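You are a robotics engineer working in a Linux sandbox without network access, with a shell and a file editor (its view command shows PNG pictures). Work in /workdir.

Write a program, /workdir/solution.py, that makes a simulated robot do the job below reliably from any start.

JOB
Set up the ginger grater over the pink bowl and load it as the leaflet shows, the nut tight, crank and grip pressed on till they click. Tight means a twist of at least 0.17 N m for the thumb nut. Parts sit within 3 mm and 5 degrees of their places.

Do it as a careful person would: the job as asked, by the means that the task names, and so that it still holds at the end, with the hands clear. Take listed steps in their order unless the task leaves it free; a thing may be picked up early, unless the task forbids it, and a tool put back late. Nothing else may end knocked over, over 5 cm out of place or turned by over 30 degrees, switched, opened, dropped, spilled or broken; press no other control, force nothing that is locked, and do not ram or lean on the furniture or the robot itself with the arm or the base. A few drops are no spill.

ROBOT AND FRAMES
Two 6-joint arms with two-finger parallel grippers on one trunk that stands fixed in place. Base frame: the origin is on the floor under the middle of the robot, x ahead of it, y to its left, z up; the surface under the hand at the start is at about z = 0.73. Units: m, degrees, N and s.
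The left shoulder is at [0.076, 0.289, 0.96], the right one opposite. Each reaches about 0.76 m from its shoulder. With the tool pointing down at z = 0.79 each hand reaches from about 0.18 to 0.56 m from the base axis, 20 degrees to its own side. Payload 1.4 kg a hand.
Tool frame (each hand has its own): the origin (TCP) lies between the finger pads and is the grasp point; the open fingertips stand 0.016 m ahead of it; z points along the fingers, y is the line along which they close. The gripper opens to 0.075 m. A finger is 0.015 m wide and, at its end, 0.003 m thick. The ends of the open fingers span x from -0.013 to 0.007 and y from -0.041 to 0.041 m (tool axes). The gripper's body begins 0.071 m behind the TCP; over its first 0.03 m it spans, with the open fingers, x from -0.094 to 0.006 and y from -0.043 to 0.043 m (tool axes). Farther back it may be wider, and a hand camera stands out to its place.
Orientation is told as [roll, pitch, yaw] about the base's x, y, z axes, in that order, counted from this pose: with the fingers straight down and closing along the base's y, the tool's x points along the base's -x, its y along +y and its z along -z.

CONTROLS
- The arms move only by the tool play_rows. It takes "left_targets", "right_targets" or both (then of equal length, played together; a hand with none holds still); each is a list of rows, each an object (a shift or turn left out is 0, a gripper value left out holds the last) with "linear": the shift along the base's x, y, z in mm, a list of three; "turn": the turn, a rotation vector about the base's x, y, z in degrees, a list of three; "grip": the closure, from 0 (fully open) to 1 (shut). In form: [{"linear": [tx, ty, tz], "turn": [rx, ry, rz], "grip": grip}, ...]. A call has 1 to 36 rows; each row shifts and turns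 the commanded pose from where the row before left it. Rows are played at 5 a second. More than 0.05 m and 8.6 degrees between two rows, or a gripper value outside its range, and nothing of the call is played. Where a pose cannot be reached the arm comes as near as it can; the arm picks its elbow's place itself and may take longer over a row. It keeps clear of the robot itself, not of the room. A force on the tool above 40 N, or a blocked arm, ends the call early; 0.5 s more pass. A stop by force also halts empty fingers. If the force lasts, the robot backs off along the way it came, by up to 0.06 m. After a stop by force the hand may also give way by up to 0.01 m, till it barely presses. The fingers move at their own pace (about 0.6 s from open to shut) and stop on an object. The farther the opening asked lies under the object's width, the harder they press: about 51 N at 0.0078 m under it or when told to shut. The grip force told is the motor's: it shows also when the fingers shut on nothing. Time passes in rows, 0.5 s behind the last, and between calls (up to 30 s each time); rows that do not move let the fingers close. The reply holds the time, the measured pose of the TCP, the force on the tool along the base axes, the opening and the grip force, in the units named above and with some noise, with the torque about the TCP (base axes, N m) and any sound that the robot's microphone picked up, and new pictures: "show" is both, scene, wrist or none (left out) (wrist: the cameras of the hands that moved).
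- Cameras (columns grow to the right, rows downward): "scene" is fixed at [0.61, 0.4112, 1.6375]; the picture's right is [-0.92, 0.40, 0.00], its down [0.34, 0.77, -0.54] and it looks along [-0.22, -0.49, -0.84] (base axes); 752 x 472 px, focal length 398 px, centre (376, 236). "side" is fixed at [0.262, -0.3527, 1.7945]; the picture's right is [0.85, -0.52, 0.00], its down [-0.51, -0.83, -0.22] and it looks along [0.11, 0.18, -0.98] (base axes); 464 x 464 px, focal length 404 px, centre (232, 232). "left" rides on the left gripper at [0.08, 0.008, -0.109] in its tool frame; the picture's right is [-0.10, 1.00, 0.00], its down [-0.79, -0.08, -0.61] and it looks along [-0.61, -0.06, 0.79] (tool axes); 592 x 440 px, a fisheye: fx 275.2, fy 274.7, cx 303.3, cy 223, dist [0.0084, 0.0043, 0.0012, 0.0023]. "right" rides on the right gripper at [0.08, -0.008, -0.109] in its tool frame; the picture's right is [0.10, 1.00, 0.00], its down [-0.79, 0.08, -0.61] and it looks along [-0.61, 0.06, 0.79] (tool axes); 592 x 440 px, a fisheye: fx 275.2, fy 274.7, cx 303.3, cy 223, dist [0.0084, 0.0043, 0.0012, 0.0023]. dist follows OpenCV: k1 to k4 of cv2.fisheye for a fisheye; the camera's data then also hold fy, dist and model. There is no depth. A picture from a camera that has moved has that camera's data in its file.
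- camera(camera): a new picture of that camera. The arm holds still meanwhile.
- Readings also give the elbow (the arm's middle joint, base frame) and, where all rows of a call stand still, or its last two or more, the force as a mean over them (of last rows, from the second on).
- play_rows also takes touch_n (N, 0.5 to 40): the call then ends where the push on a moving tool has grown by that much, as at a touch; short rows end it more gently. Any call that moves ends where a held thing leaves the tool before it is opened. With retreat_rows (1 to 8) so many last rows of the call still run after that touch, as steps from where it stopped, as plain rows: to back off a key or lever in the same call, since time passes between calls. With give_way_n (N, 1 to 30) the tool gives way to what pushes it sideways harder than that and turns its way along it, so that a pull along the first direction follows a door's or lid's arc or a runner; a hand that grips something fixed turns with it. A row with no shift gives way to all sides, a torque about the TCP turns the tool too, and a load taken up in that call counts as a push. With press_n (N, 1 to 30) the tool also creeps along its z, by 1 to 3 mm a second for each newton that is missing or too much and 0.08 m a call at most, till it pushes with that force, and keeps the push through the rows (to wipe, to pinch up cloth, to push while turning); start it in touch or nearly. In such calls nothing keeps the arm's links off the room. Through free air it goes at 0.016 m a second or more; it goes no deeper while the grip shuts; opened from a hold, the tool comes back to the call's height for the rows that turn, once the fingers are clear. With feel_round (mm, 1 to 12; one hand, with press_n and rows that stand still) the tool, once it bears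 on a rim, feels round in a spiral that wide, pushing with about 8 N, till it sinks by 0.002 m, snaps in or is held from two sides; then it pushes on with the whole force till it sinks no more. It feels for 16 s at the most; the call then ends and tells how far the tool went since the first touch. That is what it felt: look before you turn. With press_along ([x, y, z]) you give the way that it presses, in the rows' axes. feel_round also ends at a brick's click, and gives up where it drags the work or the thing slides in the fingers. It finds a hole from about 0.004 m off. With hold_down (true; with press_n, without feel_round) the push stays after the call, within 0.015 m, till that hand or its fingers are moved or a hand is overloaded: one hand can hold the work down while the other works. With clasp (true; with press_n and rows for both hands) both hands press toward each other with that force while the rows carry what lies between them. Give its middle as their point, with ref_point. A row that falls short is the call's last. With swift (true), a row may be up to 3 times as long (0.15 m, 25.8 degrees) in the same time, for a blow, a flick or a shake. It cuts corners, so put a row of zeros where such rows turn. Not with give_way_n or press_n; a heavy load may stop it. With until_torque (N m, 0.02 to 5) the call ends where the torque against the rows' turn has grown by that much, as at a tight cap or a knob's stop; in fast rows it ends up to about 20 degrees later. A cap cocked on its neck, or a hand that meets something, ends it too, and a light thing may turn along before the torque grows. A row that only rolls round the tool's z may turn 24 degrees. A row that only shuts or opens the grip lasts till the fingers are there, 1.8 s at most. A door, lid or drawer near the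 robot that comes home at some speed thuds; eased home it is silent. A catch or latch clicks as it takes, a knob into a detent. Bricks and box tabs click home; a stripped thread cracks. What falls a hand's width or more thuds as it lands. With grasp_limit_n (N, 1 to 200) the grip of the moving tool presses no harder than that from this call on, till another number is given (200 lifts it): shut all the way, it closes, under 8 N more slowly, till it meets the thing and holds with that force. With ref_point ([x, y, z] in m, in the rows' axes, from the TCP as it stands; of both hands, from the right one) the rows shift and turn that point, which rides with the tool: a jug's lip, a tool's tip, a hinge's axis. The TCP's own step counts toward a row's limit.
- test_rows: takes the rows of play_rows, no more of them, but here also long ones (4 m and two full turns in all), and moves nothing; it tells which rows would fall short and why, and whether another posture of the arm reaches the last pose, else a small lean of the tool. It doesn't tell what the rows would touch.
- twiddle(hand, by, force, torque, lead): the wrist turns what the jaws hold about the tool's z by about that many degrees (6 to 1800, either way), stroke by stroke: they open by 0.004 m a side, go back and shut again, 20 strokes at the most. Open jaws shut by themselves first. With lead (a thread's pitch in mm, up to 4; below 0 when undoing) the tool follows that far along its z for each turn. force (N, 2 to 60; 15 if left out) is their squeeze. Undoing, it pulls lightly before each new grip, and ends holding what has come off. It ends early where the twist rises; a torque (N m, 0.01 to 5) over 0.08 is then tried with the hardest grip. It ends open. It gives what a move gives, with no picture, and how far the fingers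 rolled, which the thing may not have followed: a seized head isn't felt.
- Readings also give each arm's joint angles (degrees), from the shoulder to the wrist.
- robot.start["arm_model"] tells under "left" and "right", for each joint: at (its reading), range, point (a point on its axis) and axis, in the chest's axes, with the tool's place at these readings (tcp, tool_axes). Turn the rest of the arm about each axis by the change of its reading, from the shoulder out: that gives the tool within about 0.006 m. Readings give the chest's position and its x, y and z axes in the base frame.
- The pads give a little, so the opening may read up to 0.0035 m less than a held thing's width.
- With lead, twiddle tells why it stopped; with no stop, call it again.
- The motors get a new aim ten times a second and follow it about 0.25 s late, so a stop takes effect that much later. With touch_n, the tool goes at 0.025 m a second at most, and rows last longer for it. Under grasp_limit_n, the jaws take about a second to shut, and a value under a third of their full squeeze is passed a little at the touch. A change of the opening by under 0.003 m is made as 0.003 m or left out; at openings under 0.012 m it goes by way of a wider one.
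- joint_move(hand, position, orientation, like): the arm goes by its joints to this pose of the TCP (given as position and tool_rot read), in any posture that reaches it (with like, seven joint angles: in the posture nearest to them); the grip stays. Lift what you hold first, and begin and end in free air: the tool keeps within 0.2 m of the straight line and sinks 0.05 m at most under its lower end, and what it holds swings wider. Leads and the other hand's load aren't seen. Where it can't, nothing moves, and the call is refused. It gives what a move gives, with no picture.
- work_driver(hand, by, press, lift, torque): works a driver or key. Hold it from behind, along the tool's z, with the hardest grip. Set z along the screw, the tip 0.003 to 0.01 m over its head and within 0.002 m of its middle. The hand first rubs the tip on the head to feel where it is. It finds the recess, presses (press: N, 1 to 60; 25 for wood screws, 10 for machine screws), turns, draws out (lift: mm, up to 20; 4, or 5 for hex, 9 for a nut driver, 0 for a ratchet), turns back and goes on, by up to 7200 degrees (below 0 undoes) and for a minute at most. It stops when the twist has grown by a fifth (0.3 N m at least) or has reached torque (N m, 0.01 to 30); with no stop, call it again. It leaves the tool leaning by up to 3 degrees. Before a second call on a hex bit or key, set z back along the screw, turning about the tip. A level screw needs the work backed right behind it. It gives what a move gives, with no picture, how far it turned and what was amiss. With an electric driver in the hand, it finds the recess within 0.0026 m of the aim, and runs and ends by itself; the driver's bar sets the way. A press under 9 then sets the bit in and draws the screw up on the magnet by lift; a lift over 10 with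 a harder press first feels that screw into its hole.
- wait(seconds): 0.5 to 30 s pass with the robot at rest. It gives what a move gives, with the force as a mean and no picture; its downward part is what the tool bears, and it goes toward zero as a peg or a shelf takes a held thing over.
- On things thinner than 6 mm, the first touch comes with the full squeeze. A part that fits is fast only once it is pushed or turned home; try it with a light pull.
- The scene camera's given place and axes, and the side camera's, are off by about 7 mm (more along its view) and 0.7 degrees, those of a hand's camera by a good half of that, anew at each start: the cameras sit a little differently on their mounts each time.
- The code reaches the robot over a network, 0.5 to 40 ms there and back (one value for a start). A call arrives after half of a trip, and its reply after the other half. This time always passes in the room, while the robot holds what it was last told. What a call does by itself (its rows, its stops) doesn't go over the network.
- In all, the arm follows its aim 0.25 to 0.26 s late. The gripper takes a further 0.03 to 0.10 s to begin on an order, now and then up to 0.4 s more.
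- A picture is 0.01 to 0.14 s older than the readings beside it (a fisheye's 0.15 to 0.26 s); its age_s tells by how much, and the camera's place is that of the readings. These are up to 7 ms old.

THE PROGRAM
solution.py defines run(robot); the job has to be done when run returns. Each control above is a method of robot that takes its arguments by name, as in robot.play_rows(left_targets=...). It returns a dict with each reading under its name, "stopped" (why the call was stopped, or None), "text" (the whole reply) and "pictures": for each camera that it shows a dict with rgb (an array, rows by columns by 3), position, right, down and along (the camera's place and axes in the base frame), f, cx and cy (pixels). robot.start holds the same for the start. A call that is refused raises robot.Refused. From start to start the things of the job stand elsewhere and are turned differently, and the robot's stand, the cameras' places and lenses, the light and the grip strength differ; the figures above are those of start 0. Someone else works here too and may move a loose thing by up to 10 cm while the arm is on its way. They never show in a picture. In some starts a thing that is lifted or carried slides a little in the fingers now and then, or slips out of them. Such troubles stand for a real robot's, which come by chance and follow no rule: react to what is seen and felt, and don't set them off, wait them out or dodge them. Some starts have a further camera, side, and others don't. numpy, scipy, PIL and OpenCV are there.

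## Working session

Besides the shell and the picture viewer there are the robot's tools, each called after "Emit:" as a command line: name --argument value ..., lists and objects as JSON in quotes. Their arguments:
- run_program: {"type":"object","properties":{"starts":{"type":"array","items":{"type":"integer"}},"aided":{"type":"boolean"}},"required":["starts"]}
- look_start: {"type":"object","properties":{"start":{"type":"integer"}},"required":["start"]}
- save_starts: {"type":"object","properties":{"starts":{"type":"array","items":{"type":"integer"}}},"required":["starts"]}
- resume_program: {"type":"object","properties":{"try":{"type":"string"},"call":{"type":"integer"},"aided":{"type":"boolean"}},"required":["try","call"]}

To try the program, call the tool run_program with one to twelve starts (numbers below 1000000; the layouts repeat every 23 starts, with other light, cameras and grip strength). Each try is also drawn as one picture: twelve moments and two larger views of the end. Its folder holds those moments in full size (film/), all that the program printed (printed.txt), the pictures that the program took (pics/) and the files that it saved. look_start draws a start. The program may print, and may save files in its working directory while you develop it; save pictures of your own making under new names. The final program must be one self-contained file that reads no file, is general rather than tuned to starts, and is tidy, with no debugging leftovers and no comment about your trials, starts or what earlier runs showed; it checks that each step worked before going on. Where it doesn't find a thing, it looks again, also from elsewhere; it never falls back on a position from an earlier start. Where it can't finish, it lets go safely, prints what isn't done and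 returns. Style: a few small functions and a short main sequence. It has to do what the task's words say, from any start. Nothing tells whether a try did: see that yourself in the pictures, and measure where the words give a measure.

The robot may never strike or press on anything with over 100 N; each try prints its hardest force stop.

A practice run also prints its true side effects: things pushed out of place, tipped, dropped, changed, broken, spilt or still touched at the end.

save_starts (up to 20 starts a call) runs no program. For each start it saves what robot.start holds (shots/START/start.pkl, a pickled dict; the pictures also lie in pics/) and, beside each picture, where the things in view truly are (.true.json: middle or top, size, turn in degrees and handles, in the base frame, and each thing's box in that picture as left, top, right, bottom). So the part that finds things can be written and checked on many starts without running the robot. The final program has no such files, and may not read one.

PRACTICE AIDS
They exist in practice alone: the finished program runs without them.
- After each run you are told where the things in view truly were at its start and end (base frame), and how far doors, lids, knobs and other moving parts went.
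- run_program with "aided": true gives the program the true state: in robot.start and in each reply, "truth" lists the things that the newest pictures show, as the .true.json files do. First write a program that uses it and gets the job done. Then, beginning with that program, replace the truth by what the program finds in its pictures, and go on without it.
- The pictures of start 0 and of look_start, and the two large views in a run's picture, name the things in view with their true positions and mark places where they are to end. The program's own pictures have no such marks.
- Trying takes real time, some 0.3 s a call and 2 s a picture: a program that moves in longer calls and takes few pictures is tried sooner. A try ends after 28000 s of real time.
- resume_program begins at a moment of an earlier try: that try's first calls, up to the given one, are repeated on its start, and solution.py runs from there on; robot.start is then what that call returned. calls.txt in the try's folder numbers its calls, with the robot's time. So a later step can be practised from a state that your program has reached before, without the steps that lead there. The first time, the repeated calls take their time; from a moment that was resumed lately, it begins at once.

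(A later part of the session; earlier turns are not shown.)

```bash
cd /workdir; python3 - <<'E'
import glob,os,re
for run,rng in (('079_start242',[(1057,1087),(1117,1142)]),('079_start252',[(1244,1262)]),('079_start243',[])):
    calls=[l.split() for l in open(f'runs/{run}/calls.txt')]
    cams=[int(c[0]) for c in calls if c[3]=='camera']
    pics=sorted(int(os.path.basename(f).split('_')[0]) for f in glob.glob(f'runs/{run}/pics/*.png'))[-len(cams):]
    pics=sorted(int(os.path.basename(f).split('_')[0]) for f in glob.glob(f'runs/{run}/pics/*.png') if int(os.path.basename(f).split('_')[0])>0)
    print(run,len(cams),len(pics))
    for a,b in rng:
        i,j=cams[pics.index(a)],cams[pics.index(b)]
        print(i,j,[round(float(calls[k][1])-float(calls[k-1][1]),1) for k in range(i,j)])
E
sed -n '1134,1165p' runs/077_start223/calls.txt | awk '{if(p)printf "%.1f ",$2-p; p=$2}'; echo; grep -n "> drop_in" -B22 runs/074_start192/log.txt | tail -24 | cut -c1-120;  grep -n "> drop_in" -B16 runs/070_start155/log.txt | tail -17 | cut -c1-120; grep -n "> drop_in" -B14 runs/074_start173/log.txt | tail -15 | cut -c1-120
```

```text
079_start242 406 406
999 1029 [1.2, 0.7, 0.7, 0.8, 0.7, 0.7, 0.7, 0.7, 0.7, 0.8, 0.7, 0.7, 0.7, 0.7, 0.7, 0.7, 0.7, 0.8, 0.7, 0.7, 0.7, 0.7, 0.7, 1.1, 1.6, 1.5, 2.7, 1.9, 1.1, 0.0]
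1058 1083 [1.5, 0.7, 0.7, 0.7, 0.7, 0.7, 0.7, 0.7, 0.8, 0.7, 0.7, 0.7, 0.7, 0.7, 0.7, 0.8, 0.7, 0.7, 0.7, 1.1, 1.7, 1.5, 3.0, 2.4, 0.0]
079_start252 230 230
1181 1199 [1.5, 0.7, 0.7, 0.8, 0.7, 0.7, 0.8, 0.7, 0.7, 0.9, 0.7, 1.4, 1.7, 1.8, 3.4, 2.1, 1.7, 0.0]
079_start243 238 238
1.5 0.8 0.7 0.7 0.8 0.9 0.7 0.8 0.7 0.8 0.7 0.7 0.8 0.7 0.7 0.8 0.7 0.7 0.8 0.7 0.7 0.8 0.7 0.8 0.7 1.1 1.6 1.5 3.4 2.0 0.0 
--
1514-1363   grp l hopper 0.78 484 d [ 1. -0.2 -2.5 0.1 0.2 0.4] sd 5.38
1515-1363   see l hopper 0.67 105 d [ 1.3 0. -0.3 -0.2 0.2 0.3] sd 1.51
1516-1363   see l second_ginger 0.75 39 d [ 1.2 0.2 0.5 -0.3 0.7 0.2] sd 1.43
1517-1364  grp l hopper 0.78 480 d [-0.2 -0.1 -0.7 0.6 0. -0. ] sd 0.78
1518-1364  see l hopper 0.67 105 d [ 0.5 -0.2 -0.3 0.1 0.1 0.1] sd 0.70
1519-1367  grp l hopper 0.78 467 d [-0.3 0. -0.7 0.5 -0. 0. ] sd 0.61
1520-1367  see l hopper 0.67 89 d [ 0.4 -0. -0.3 0.1 0. 0.1] sd 0.57
1521-1367  see l second_ginger 0.72 39 d [ 0.4 0.9 0.4 -0.1 0.2 -0. ] sd 1.17
1522-1368  grp r hopper 0.57 287 d [-1.7 1. -1.8 0.5 0.1 -0.4] sd 1.03
1523-1368  see r hopper 0.66 107 d [-0.6 -0.2 0.1 -0. -0.1 -0.1] sd 0.98
1524-1368  see r second_ginger 0.93 56 d [-0.4 -0.3 0.1 -0.1 0.3 0. ] sd 0.43
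1525-1371  grp l hopper 0.77 454 d [-0.3 -0.1 -0.7 0.5 0. 0.1] sd 0.49
1526-1371  see l hopper 0.64 84 d [ 0.3 -0.1 -0.2 0.1 0.1 0.1] sd 0.47
1527-1371  see l second_ginger 0.71 39 d [-0.6 -0.5 0.1 -0.2 0.2 0. ] sd 0.78
1528-1372  grp r hopper 0.57 287 d [-1.3 1.2 -2.6 0.3 -0. -0.2] sd 0.77
1529-1372  see r hopper 0.60 97 d [-0.1 -0.1 -0.2 -0.1 -0.1 0.2] sd 0.75
1530-1372  see r second_ginger 0.95 57 d [-0.3 -0.2 0.1 -0.1 0.3 0. ] sd 0.37
1531-1374  miss [ 0.3 -0. 63. -0. 0.1 0. ]
1532-1376  slid 9.67 of 7.99 F 4.32
1533-1376  miss [ 0.4 0.4 53.3 0.2 0. -0. ]
1534-1378 miss [-0.3 0.7 50.3 0.4 -0.2 0.1]
1535-1379 miss [ 0.5 0. 49.1 0.3 -0.1 -0.2]
1536:1380 > drop_in right hopper
1289-1186  grp l hopper 0.80 319 d [ 1. 0.3 -0.9 0.4 -0.2 0.1] sd 0.91
1290-1186  see l hopper 0.76 92 d [ 0.4 -0.2 -0.4 -0.1 -0.1 0.1] sd 0.78
1291-1186  see l second_ginger 0.84 56 d [-0.3 -0.2 0.3 0. 0. -0. ] sd 0.39
1292-1187  grp r hopper 0.64 372 d [1.2 0.4 0.3 0.4 0.3 0.1] sd 0.59
1293-1187  see r hopper 0.69 110 d [-0.3 0.2 0.2 0.1 -0.4 -0.1] sd 0.57
1294-1187  see r second_ginger 0.79 56 d [ 0.4 0.5 -0.1 0.2 0.4 -0. ] sd 0.68
1295-1189  miss [ 0.2 0.6 64.2 0.1 0.1 -0.1]
1296-1191  slid 12.71 of 9.16 F 9.92
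1297-1191  miss [-0.2 -0.2 51.4 -0.3 0.1 -0.1]
1298-1193 miss [ 0.2 0.2 51.5 -0.1 0.1 -0.1]
1299-1194 miss [-0.5 0.3 48.4 -0.1 0.1 -0. ]
1300-1195 miss [-0.3 -0.7 43. -0.2 0. -0.1]
1301-1196 miss [ 0.6 0.9 42.7 0.1 0.1 -0. ]
1302-1197 miss [ 0.6 0.4 39.9 0.1 -0.4 0.1]
1303-1198 miss [ 0.6 -0.6 35.7 0.2 -0.1 -0. ]
1304-1199 miss [-0.4 -0.8 36.2 0. -0.2 0.1]
1305:1201 > drop_in left hopper
1052- 889  see l second_ginger 0.76 39 d [ 0.2 0.2 0.1 -0.1 0.1 -0. ] sd 0.62
1053- 890  grp r hopper 0.79 393 d [-0.9 -0.6 -0.9 0.1 -0.2 0.2] sd 0.51
1054- 890  see r hopper 0.90 148 d [-0.2 -0.5 -0.1 0. -0.1 0.1] sd 0.49
1055- 890  see r second_ginger 0.80 48 d [-0.1 -0.4 0.2 0. 0. -0. ] sd 0.37
1056- 892  miss [ 0.2 -0.3 62.3 0. -0.1 -0.1]
1057- 894  slid 7.70 of 7.26 F 0.84
1058- 894  miss [-0.9 0.7 54.6 0.1 -0.1 -0. ]
1059- 896 miss [-0.5 1.3 52.1 0.1 -0.1 -0.1]
1060- 897 miss [-0.4 0. 47.1 -0.4 0. 0.4]
1061- 898 miss [ 0.3 0.3 43.2 -0.2 -0. 0.1]
1062- 899 miss [-0.5 0.5 42.2 -0.2 -0. 0.1]
1063- 900 miss [ 0.4 -0.8 39.4 0.1 0.3 0. ]
1064- 901 miss [ 0.5 0.2 37.4 0.2 -0.2 -0.2]
1065- 902 miss [ 1.2 1.3 37. 0.5 -0.3 -0.2]
1066: 905 > drop_in right hopper
```

```bash
cd /workdir/dev; cat > t_low2.py <<'E'
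from load import *
import re
rows=[]
for d in sorted(glob.glob('/workdir/runs/07[0-7]_start*')):
    if not os.path.exists(d+'/log.txt'): continue
    L=open(d+'/log.txt').read().split('\n')
    try: R=pickle.load(open(d+'/rec.pkl','rb'))
    except Exception: continue
    if '11' not in R[1]: continue
    st=pickle.loads(R[1]['11'][1])[0]; x=st[14]['place'][:2,3]
    n11=R[1]['11'][0]
    drops=[(i,l) for i,l in enumerate(L) if '> drop_in' in l and int(l.split()[0])<=n11]
    if not drops: continue
    i,l=drops[-1]; n=int(l.split()[0]); side=l.split()[3]
    moves=[r for r in R if isinstance(r,list) and r and isinstance(r[0],tuple)][0]
    m=[m for m in moves if m[0]<=n and m[1]==side][-1]; m2=[m for m in moves if m[0]>n+1 and m[1]==side][0]
    def pose(k):
        f=st[k]; return (np.eye(4) if f['parent']<0 else pose(f['parent']))@f['place']
    H=pose(18); T=links(side,m[5])[-1]; A=links(side,m[4])[-1]; T2=links(side,m2[3])[-1]
    Rr=H[:3,:3].T@T[:3,:3]
    rows.append((x[0],f"{d[-3:]} {side[0]} x {x[0]:4.1f} close {Rr[:,1].round(1)} z {Rr[:,2].round(1)} lead {(H[:3,:3].T@(A-T)[:3,3]).round()} moved {(H[:3,:3].T@(T2-T)[:3,3]).round(1)}"))
for _,r in sorted(rows): print(r)
E
timeout 250 python3 t_low2.py 2>&1 | sed 's/  */ /g; s/\[ /[/g'
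```

```text
188 l x 5.4 close [-1. -0. 0.] z [-0. 0.4 -0.9] lead [1. 1. -2.] moved [-0.6 0.5 1.5]
198 l x 6.8 close [-1. -0. -0.1] z [0. 0.5 -0.9] lead [1. 0. 1.] moved [0.3 -0.2 1.1]
153 l x 7.2 close [-1. 0. 0.] z [-0. 0.4 -0.9] lead [1. 1. 2.] moved [-0.1 -0.8 -0.7]
154 r x 7.9 close [-1. -0.3 -0. ] z [-0.1 0.4 -0.9] lead [1. -1. -0.] moved [-0.2 0.9 -0.4]
194 l x 7.9 close [-1. -0.1 -0. ] z [-0. 0.5 -0.9] lead [2. 0. 1.] moved [-0.6 -0.1 -0.5]
183 r x 8.0 close [-1. -0. 0.] z [-0. 0.4 -0.9] lead [4. -1. -2.] moved [-1.3 0.6 -0.1]
176 l x 8.2 close [-1. 0. 0.] z [0. 0.4 -0.9] lead [0. 1. 4.] moved [-0.1 -1.1 -2.9]
151 l x 8.4 close [-1. -0. -0.] z [0. 0.4 -0.9] lead [1. 2. 1.] moved [-1.6 -1. -2. ]
182 l x 8.5 close [-1. 0. 0.] z [0. 0.4 -0.9] lead [1. 2. 2.] moved [-0.4 0. -2.7]
180 l x 8.5 close [-1. 0. 0.] z [0. 0.4 -0.9] lead [1. 1. 1.] moved [0.4 0.2 1.7]
181 l x 8.5 close [-1. -0.1 -0. ] z [-0. 0.4 -0.9] lead [2. 1. 3.] moved [0.2 -0.4 -0.2]
150 r x 8.6 close [-1. -0. -0.1] z [0. 0.4 -0.9] lead [3. -0. 1.] moved [-1.4 -0.5 -0.8]
148 r x 8.6 close [-1. 0. 0.] z [-0. 0.4 -0.9] lead [2. -0. -1.] moved [-0.5 0.2 -0.2]
190 l x 8.7 close [-1. -0.1 0. ] z [-0. 0.4 -0.9] lead [3. -0. 1.] moved [-0.4 0.2 0.4]
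228 l x 8.8 close [-1. 0. 0.] z [-0. 0.4 -0.9] lead [0. -1. 2.] moved [0.4 0.2 1.8]
187 r x 8.9 close [0. -1. -0.] z [-0.5 0. -0.9] lead [0. 1. -1.] moved [-0.8 0.6 0.9]
186 l x 9.0 close [-1. -0. -0.1] z [0.1 0.5 -0.9] lead [2. 0. -1.] moved [-0.6 0.1 2.3]
175 l x 9.0 close [-1. -0. -0.] z [0. 0.5 -0.9] lead [2. 0. 0.] moved [-0.8 0.7 1.3]
155 l x 9.0 close [-1. -0. -0.1] z [0. 0.4 -0.9] lead [2. 2. -1.] moved [-1.3 -0.2 -0.2]
184 r x 9.0 close [-1. -0.2 -0. ] z [-0.1 0.4 -0.9] lead [9. -7. -9.] moved [-2.2 0.1 1. ]
173 l x 9.0 close [-1. -0. -0.] z [-0. 0.4 -0.9] lead [2. 1. -0.] moved [-0.6 -0.2 1. ]
172 l x 9.0 close [-1. -0. -0.] z [0. 0.4 -0.9] lead [1. -2. -4.] moved [-0.3 1.4 1.8]
174 l x 9.2 close [-1. 0.3 -0. ] z [0.1 0.4 -0.9] lead [0. -0. -4.] moved [-0.4 -0.1 1.3]
152 l x 9.2 close [-1. -0. -0.] z [0. 0.5 -0.9] lead [3. -2. -5.] moved [-1.3 1.6 2. ]
179 l x 9.5 close [-1. 0.2 -0.1] z [0.2 0.4 -0.9] lead [1. -3. -9.] moved [-0.8 0.2 1.9]
229 r x 9.7 close [-1. -0. 0.] z [-0. 0.4 -0.9] lead [1. -0. 3.] moved [-1.2 -1.5 -1.4]
185 l x 10.1 close [-1. -0. 0.] z [-0. 0.4 -0.9] lead [1. 1. 1.] moved [-0. 0.1 -0.3]
195 l x 10.5 close [-1. -0. -0.] z [0. 0.4 -0.9] lead [2. 1. -1.] moved [-1.7 -0.9 -0.3]
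177 r x 10.6 close [-1. -0. -0.] z [-0. 0.4 -0.9] lead [1. -1. -2.] moved [0.2 -0.5 -1. ]
149 l x 11.0 close [-1. -0. -0.] z [0. 0.4 -0.9] lead [2. 0. 4.] moved [-0.5 0.7 0.4]
159 l x 11.0 close [-1. 0. 0.] z [-0. 0.4 -0.9] lead [1. -2. 2.] moved [-0.9 1.8 0.5]
158 r x 11.2 close [-1. 0. 0.] z [-0. 0.4 -0.9] lead [1. 1. -1.] moved [-0.2 0. -0.4]
216 r x 11.3 close [-1. 0. -0.] z [0. 0.4 -0.9] lead [2. 0. -2.] moved [1. -1.2 -0.7]
156 l x 11.3 close [-1. -0. -0.1] z [0. 0.4 -0.9] lead [2. -1. -2.] moved [-0.9 0.3 0.1]
196 r x 11.6 close [-1. -0. -0.] z [0. 0.4 -0.9] lead [3. -1. -3.] moved [0.7 -0.6 -0.1]
224 l x 11.6 close [-1. -0. -0.1] z [0. 0.4 -0.9] lead [3. -1. -2.] moved [-1.8 0.4 0.5]
225 l x 11.6 close [-1. -0. -0.1] z [0. 0.4 -0.9] lead [1. -0. -1.] moved [-0.2 0.9 -0.9]
199 l x 11.9 close [-1. 0. 0.] z [0. 0.4 -0.9] lead [1. -2. -3.] moved [-0.8 1.4 2.5]
223 r x 12.9 close [-1. -0. -0.] z [-0. 0.4 -0.9] lead [1. -0. 4.] moved [-0.7 -0.2 -0.8]
227 r x 13.4 close [-1. 0. 0.] z [0. 0.4 -0.9] lead [2. -2. -0.] moved [0.2 1. -1.1]
226 l x 14.1 close [-0.8 0.5 0. ] z [0.2 0.4 -0.9] lead [0. -1. -0.] moved [-0.8 0.4 -0.4]
191 l x 14.4 close [-1. 0.3 0. ] z [0.1 0.3 -0.9] lead [0. -2. -6.] moved [-0.4 0.3 1.9]
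157 r x 14.7 close [-1. 0. 0.] z [-0. 0.4 -0.9] lead [0. -2. 0.] moved [-0.6 0.5 1.2]
197 l x 14.8 close [-1. -0. -0.] z [0. 0.4 -0.9] lead [2. 1. 1.] moved [-0.7 -0.4 0.2]
192 r x 14.8 close [-1. 0. -0.] z [0. 0.4 -0.9] lead [2. -2. -0.] moved [-0.5 1. 0.9]
189 l x 15.7 close [-1. 0. -0.] z [0. 0.4 -0.9] lead [1. -2. -4.] moved [0.5 1.9 1. ]
178 l x 15.9 close [-1. -0. -0.1] z [0. 0.4 -0.9] lead [3. 2. -0.] moved [-0.8 -0.5 1. ]
```

```bash
cd /workdir/dev; python3 - <<'E'
from sub import *
redef('79','lower','''
def lower(arm, seat):
    """Takes the held chunk down till the fingers meet the hopper, since a longer fall may topple it or throw it aside."""
    for height in np.interp(range(14), (0, 10), (50, seat.short - 5)):
        nudge(arm, seat.over(height))
        if height + 2 < seat.miss[2] < max(35, seat.short + 1) and arm.push[2] < -2.5:
            height = seat.miss[2] + 2
            drive({arm: arm.read}, 0.25)
            break
    settle(arm, seat.over(height), 1, 3)
''')
sub('79',"np.clip(25.3 - abs(first), 12, 16.5)","np.clip(27.5 - abs(first), 14, 16.5)")
redef('79','load_ginger','''
def load_ginger(ginger):
    """Stands a chunk in the hopper. If it leaves no room for the other one there, the hopper comes off so that it can be taken out again."""
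    world = ginger.world
    if ginger.parent is world.housing:
        if world.hopper.fitted:
            take_off(world.hopper, HOPPER)
        take_off(ginger, GINGER_ENDS if ginger.fallen else GINGER)
    if not world.hopper.fitted:
        fit_hopper(world)
    if not ginger.fitted:
        drop_ginger(ginger)
    spot_ginger(ginger)
    ginger.fallen = ginger.place[2, 2] < 0.5
    if ginger.fallen:
        ginger.put(world.housing, HOPPER_PLACE @ TOPPLED, spread(1, 3, 0, 0, 0, 0))
        raise Setback(f"the {ginger.name} has toppled in the hopper")
    if ginger is world.ginger and abs(ginger.place[0, 3]) < 6.3:
        ginger.put(world.housing, HOPPER_PLACE @ shift(ginger.place[0, 3]) @ STANDING, spread(2, 2, 0.5, 3, 3, 0))
        raise Setback(f"the {ginger.name} stands in the middle of the hopper")
''')
E
cat ../src/79_ginger* | tail -28; cat fake.py | head -80; cat m6.py
```

```text
        raise Setback(f"no grasp suits the {thing.name}")
    arm, grasp = thing.world.arms[costs.min(1).argmin()], costs.min(0).argmin()
    rest(arm.other)
    pick(arm, thing, kind.grasps[grasp], kind.widths[grasp])
    put_aside(arm, free_spots(thing))


def load_ginger(ginger):
    """Stands a chunk in the hopper. If it leaves no room for the other one there, the hopper comes off so that it can be taken out again."""
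    world = ginger.world
    if ginger.parent is world.housing:
        if world.hopper.fitted:
            take_off(world.hopper, HOPPER)
        take_off(ginger, GINGER_ENDS if ginger.fallen else GINGER)
    if not world.hopper.fitted:
        fit_hopper(world)
    if not ginger.fitted:
        drop_ginger(ginger)
    spot_ginger(ginger)
    ginger.fallen = ginger.place[2, 2] < 0.5
    if ginger.fallen:
        ginger.put(world.housing, HOPPER_PLACE @ TOPPLED, spread(1, 3, 0, 0, 0, 0))
        raise Setback(f"the {ginger.name} has toppled in the hopper")
    if ginger is world.ginger and abs(ginger.place[0, 3]) < 6.3:
        ginger.put(world.housing, HOPPER_PLACE @ shift(ginger.place[0, 3]) @ STANDING, spread(2, 2, 0.5, 3, 3, 0))
        raise Setback(f"the {ginger.name} stands in the middle of the hopper")


"""Offline: an ideal robot and ideal sight, to test the planning on all layouts."""
exec(open('t_lay.py').read().split("if __name__")[0])
exec(open('m.py').read().split('_attempt,_steps')[0])
G=globals()
def _play(paths,**o):
    for a,p in paths.items():
        assert np.isfinite(p).all()
        a.aim=p[-1]; a.read=np.clip(p[-1],LOWEST-1,HIGHEST+1); a.correct(0); _D.n+=1
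        if slack(p[-1])<-1: log('LIMIT',a,p[-1])
def _jaws(a,width,squeeze=200): a.width=float(min(width,75)) if width else getattr(a,'want',0); _D.n+=1
def _take(a,th,g,width): a.want=width; _th(a,th,g,width)
_th=take_hold
def _inspect(th):
    w,spot=th.world,th.middle
    arm=min(w.arms,key=lambda arm:(arm.busy,norm(spot-SHOULDER[arm.side]))); rest(arm.other)
    point_camera(arm,spot,[th],unit(w.chance.normal(EYE[:2,:3],0.5)),150+norm(th.shape.half)); th.known=3.; th.lead=1.
def _slide2(a,way,length,push,stride=4):
    if (length,push)==(16,2): length=5
    if (length,push)==(35,2): length=26
    if (length,push) in((7,2),(15,2)): return 0.
    if (length,push)==(20,6): length=1
    if push and a.held and length>4 and push!=1: length-=4*(push!=2)
    drive({a:a.joints_for(shift(*way*length)@a.pose)}); return length
def _haul(a,moves,way):
    for m in moves[-1:]: drive({a:a.joints_for(shift(*m)@a.pose)})
def _twist(a,axis,angle,push,stride=8):
    _o['twist'](a,axis,angle,0,stride); _D.tw=getattr(_D,'tw',0)+max(angle,0); return 1. if _D.tw>300 else 0.
_pc=press_crank
def _press(a,c): a.want=0; a.world.clicked=True; _pc(a,c)
_bg=best_grasp
def _best(a,th,kind,*p):
    if kind is GRIP_CLAMP: a.world.clicked=True
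    return _bg(a,th,kind,*p)
def _angle(w):
    point_camera(w.right,w.crank.pose[:3,3],[w.crank],w.crank.pose[:3,:2].T,170)
    if not w.grip.fitted: return 0
    a=yaw_of(inv(w.crank.pose)@turn('y',90)); w.drum.place=w.drum.place@turn('z',-a); _D.ca=getattr(_D,'ca',0)+1
    return (28,-28,0)[(_D.ca-1)%3]
def _survey(w):
    for a in w.arms: rest(a)
G.update(play=_play,set_jaws=_jaws,take_hold=_take,inspect=_inspect,slide=_slide2,haul=_haul,twist=_twist,press_crank=_press,best_grasp=_best,crank_angle=_angle,survey=_survey,look=lambda *a:True,make_sure=lambda *a:None,spot_ginger=lambda g:g.put(g.parent,shift(g.place[0,3])@STANDING,spread(0)))
def one(i,seed=0):
    w=full(i); w.chance=np.random.default_rng(seed); _D.f=open(f'/tmp/fake{i}.txt','w'); _D.n=0; _D.tw=0; _D.ca=0; _D.depth=0; t0=time.time(); out=[]
    for name,step,arg in steps(w):
        log('STEP',name)
        for k in range(3):
            try: step(arg); break
            except Setback as e:
                out.append(f'{name}: {e}'); free_hands([w.right] if name in ("crank","grip") and w.crank.fitted else w.arms)
        else: out.append('FAILED'); break
    L=open(f'/tmp/fake{i}.txt').read()
    print(i,'calls',_D.n,'drags',L.count('> drag'),'downs',L.count('> set_down'),'lim',L.count('LIMIT'),'site',w.base.pose[:2,3].round(),yaw_of(w.base.pose).round(),f'{time.time()-t0:.0f}s',list(dict.fromkeys(out)),flush=True)
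    return w
if __name__=='__main__':
    for i in map(int,sys.argv[1:]): one(i,int(os.environ.get('SEED',0)))

_pd=plan_drags
def plan_drags(w,b):
    r=_pd(w,b); log('plan',w.base.pose[:2,3],yaw_of(w.base.pose),*[(p,round(s[-1].real),round(s[-1].imag),round(np.angle(h[-1],deg=True))) for p,s,h in r[0]],r[1]); return r
_attempt,_steps=attempt,steps
_STOP="column"
def attempt(w,name,step,arg):
    log('STEP',name); ok=_attempt(w,name,step,arg)
    if step is survey: log(*[f'{t.name[:4]} {t.known:.1f}/{t.lead:.2f}' for t in w.loose])
    if not ok: snap(w,'x')
    if ok: snap(w,str([s[0] for s in _steps(w)].index(name)))
    return ok and name!=_STOP
import re as _re
_TXT="grater base middle [0.429, 0.048, 0.745], turned -110.0 degrees; catch bowl middle [0.443, 0.084, 0.775], turned 71.0 degrees; grater column middle [0.574, -0.334, 0.765], turned 63.0 degrees; drum housing middle [0.454, -0.227, 0.778], turned 171.0 degrees; grating drum middle [0.462, 0.228, 0.764], turned 114.0 degrees; feed hopper middle [0.448, -0.32, 0.758], turned -63.0 degrees; ginger chunk middle [0.571, 0.427, 0.748], turned -55.0 degrees; ginger chunk middle [0.553, 0.324, 0.748], turned -95.0 degrees; pusher middle [0.492, -0.523, 0.764], turned -57.0 degrees; thumb nut middle [0.516, -0.416, 0.739], turned -106.0 degrees; grater crank middle [0.425, -0.419, 0.74], turned 21.0 degrees; crank grip middle [0.366, -0.302, 0.742], turned -84.0 degrees; drum cradle middle [0.458, 0.237, 0.742], turned -66.0 degrees"
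def steps(w):
    _D.world=w
    for n,c,y in _re.findall(r'(\w+ ?\w*) middle (\[.*?\]), turned (\S+)',_TXT): _D.truth.setdefault(n,[]).append(dict(centre=eval(c),yaw=float(y)))
    from_truth(w); _D.truth={}
    w.table=np.vstack([at(t.pose,t.shape.corners)[:,:2] for t in w.things]+[[(614,207)]])
    w.bowl.put(w.base,shift(-39,0,15.7),spread(.4,.5))
    for a in w.arms: set_jaws(a,75); rest(a); calibrate_camera(a)
    w.column.place=on_table(520,-90); lose(w.column)
    return _steps(w)[3:]
run=harness(run)
```

```bash
cd /workdir/dev; cat > t_mid.py <<'E'
exec(open('fake.py').read().split("if __name__=='__main__'")[0])
i=int(sys.argv[1]); w=full(i); _D.f=open(f'/tmp/mid{i}.txt','w')
S=pickle.load(open(f'/tmp/states{i}.pkl','rb')); _ph=G['photograph']; out=[]
G['photograph']=lambda a:a.lens; restore(w,S['first ginger']); G['photograph']=_ph
xs=[1.0,[9.0,11.5,13,15][i%4]]
def _spot(g): g.put(g.parent,shift(xs.pop(0) if xs else g.place[0,3])@STANDING,spread(0))
G['spot_ginger']=_spot
_lo=lower
def _lower(a,seat): out.append(f'lower x={seat.place[0,3]:.1f} short={seat.short} close={(inv(w.hopper.pose)@a.pose)[:2,1].round(1)}'); _lo(a,seat)
G['lower']=_lower
t0=time.time()
for name,step,arg in steps(w)[-3:]:
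    for tr in range(4):
        try: _D.depth=0; step(arg); break
        except Setback as e: out.append(str(e)[:30]); free_hands(w.arms)
    else: out.append('FAILED')
print(i,*out,f'{time.time()-t0:.0f}s',sep=' | ',flush=True)
E
export OMP_NUM_THREADS=1 OPENBLAS_NUM_THREADS=1; time (echo 1 2 3 4 7 8 9 12 13 16 | timeout 240 xargs -n1 -P2 python3 t_mid.py 2>&1 | tail -30 | cut -c1-250)
```

```text
1 | lower x=12.3 short=19 close=[-1. -0.] | the ginger stands in the middl | lower x=12.3 short=19 close=[-1. -0.] | lower x=-16.0 short=27 close=[0. 1.] | 11s
2 | lower x=12.3 short=19 close=[-1.   0.3] | the ginger stands in the middl | lower x=12.3 short=19 close=[-1. -0.] | lower x=-14.5 short=27 close=[-1. -0.] | 14s
4 | lower x=12.3 short=19 close=[-1.  0.] | the ginger stands in the middl | lower x=12.3 short=19 close=[-1. -0.] | lower x=-16.5 short=27 close=[-0.  1.] | 12s
7 | lower x=12.3 short=19 close=[-1. -0.] | the ginger stands in the middl | lower x=12.3 short=19 close=[-1. -0.] | lower x=-14.0 short=19 close=[-1. -0.] | 11s
3 | lower x=12.3 short=19 close=[-1.  0.] | the ginger stands in the middl | lower x=12.3 short=19 close=[-1. -0.] | lower x=-14.0 short=19 close=[ 0. -1.] | 28s
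8 | lower x=12.3 short=19 close=[-1. -0.] | the ginger stands in the middl | lower x=12.3 short=19 close=[-1.  0.] | lower x=-16.5 short=27 close=[ 0. -1.] | 21s
9 | lower x=12.3 short=19 close=[-1.   0.3] | the ginger stands in the middl | lower x=12.3 short=19 close=[-1. -0.] | lower x=-16.0 short=27 close=[-0. -1.] | 35s
12 | lower x=12.3 short=19 close=[-1. -0.] | the ginger stands in the middl | lower x=12.3 short=19 close=[-1. -0.] | lower x=-16.5 short=27 close=[ 0. -1.] | 29s
13 | lower x=12.3 short=19 close=[-1.  0.] | the ginger stands in the middl | lower x=12.3 short=19 close=[-1. -0.] | lower x=-16.0 short=27 close=[-0.3  1. ] | 15s
16 | lower x=12.3 short=19 close=[-1.   0.3] | the ginger stands in the middl | lower x=12.3 short=19 close=[-1. -0.] | lower x=-16.5 short=27 close=[ 0. -1.] | 12s
real	1m46.077s
user	2m56.677s
sys	0m7.868s
```

```bash
cd /workdir/dev; python3 build.py; python3 lint.py; cp -r ../src ../old/src_080; cp ../solution.py ../old/solution_080.py; diff ../old/solution_079.py ../solution.py
```

```text
unused globals []
max line 148
2157c2157
<     """Takes the held chunk down as far as the fingers go freely into the hopper, since a longer fall may topple it."""
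---
>     """Takes the held chunk down till the fingers meet the hopper, since a longer fall may topple it or throw it aside."""
2160c2160
<         if seat.miss[2] > height + 2 and arm.push[2] < -2.5:
---
>         if height + 2 < seat.miss[2] < max(35, seat.short + 1) and arm.push[2] < -2.5:
2184c2184
<     along = 12.3 if ginger is world.ginger else -math.copysign(np.clip(25.3 - abs(first), 12, 16.5), first)
---
>     along = 12.3 if ginger is world.ginger else -math.copysign(np.clip(27.5 - abs(first), 14, 16.5), first)
2204c2204
<     """Stands a chunk in the hopper. If it has toppled there, the hopper comes off so that it can be taken out again."""
---
>     """Stands a chunk in the hopper. If it leaves no room for the other one there, the hopper comes off so that it can be taken out again."""
2209c2209
<         take_off(ginger, GINGER_ENDS)
---
>         take_off(ginger, GINGER_ENDS if ginger.fallen else GINGER)
2218a2219,2221
>     if ginger is world.ginger and abs(ginger.place[0, 3]) < 6.3:
>         ginger.put(world.housing, HOPPER_PLACE @ shift(ginger.place[0, 3]) @ STANDING, spread(2, 2, 0.5, 3, 3, 0))
>         raise Setback(f"the {ginger.name} stands in the middle of the hopper")
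```

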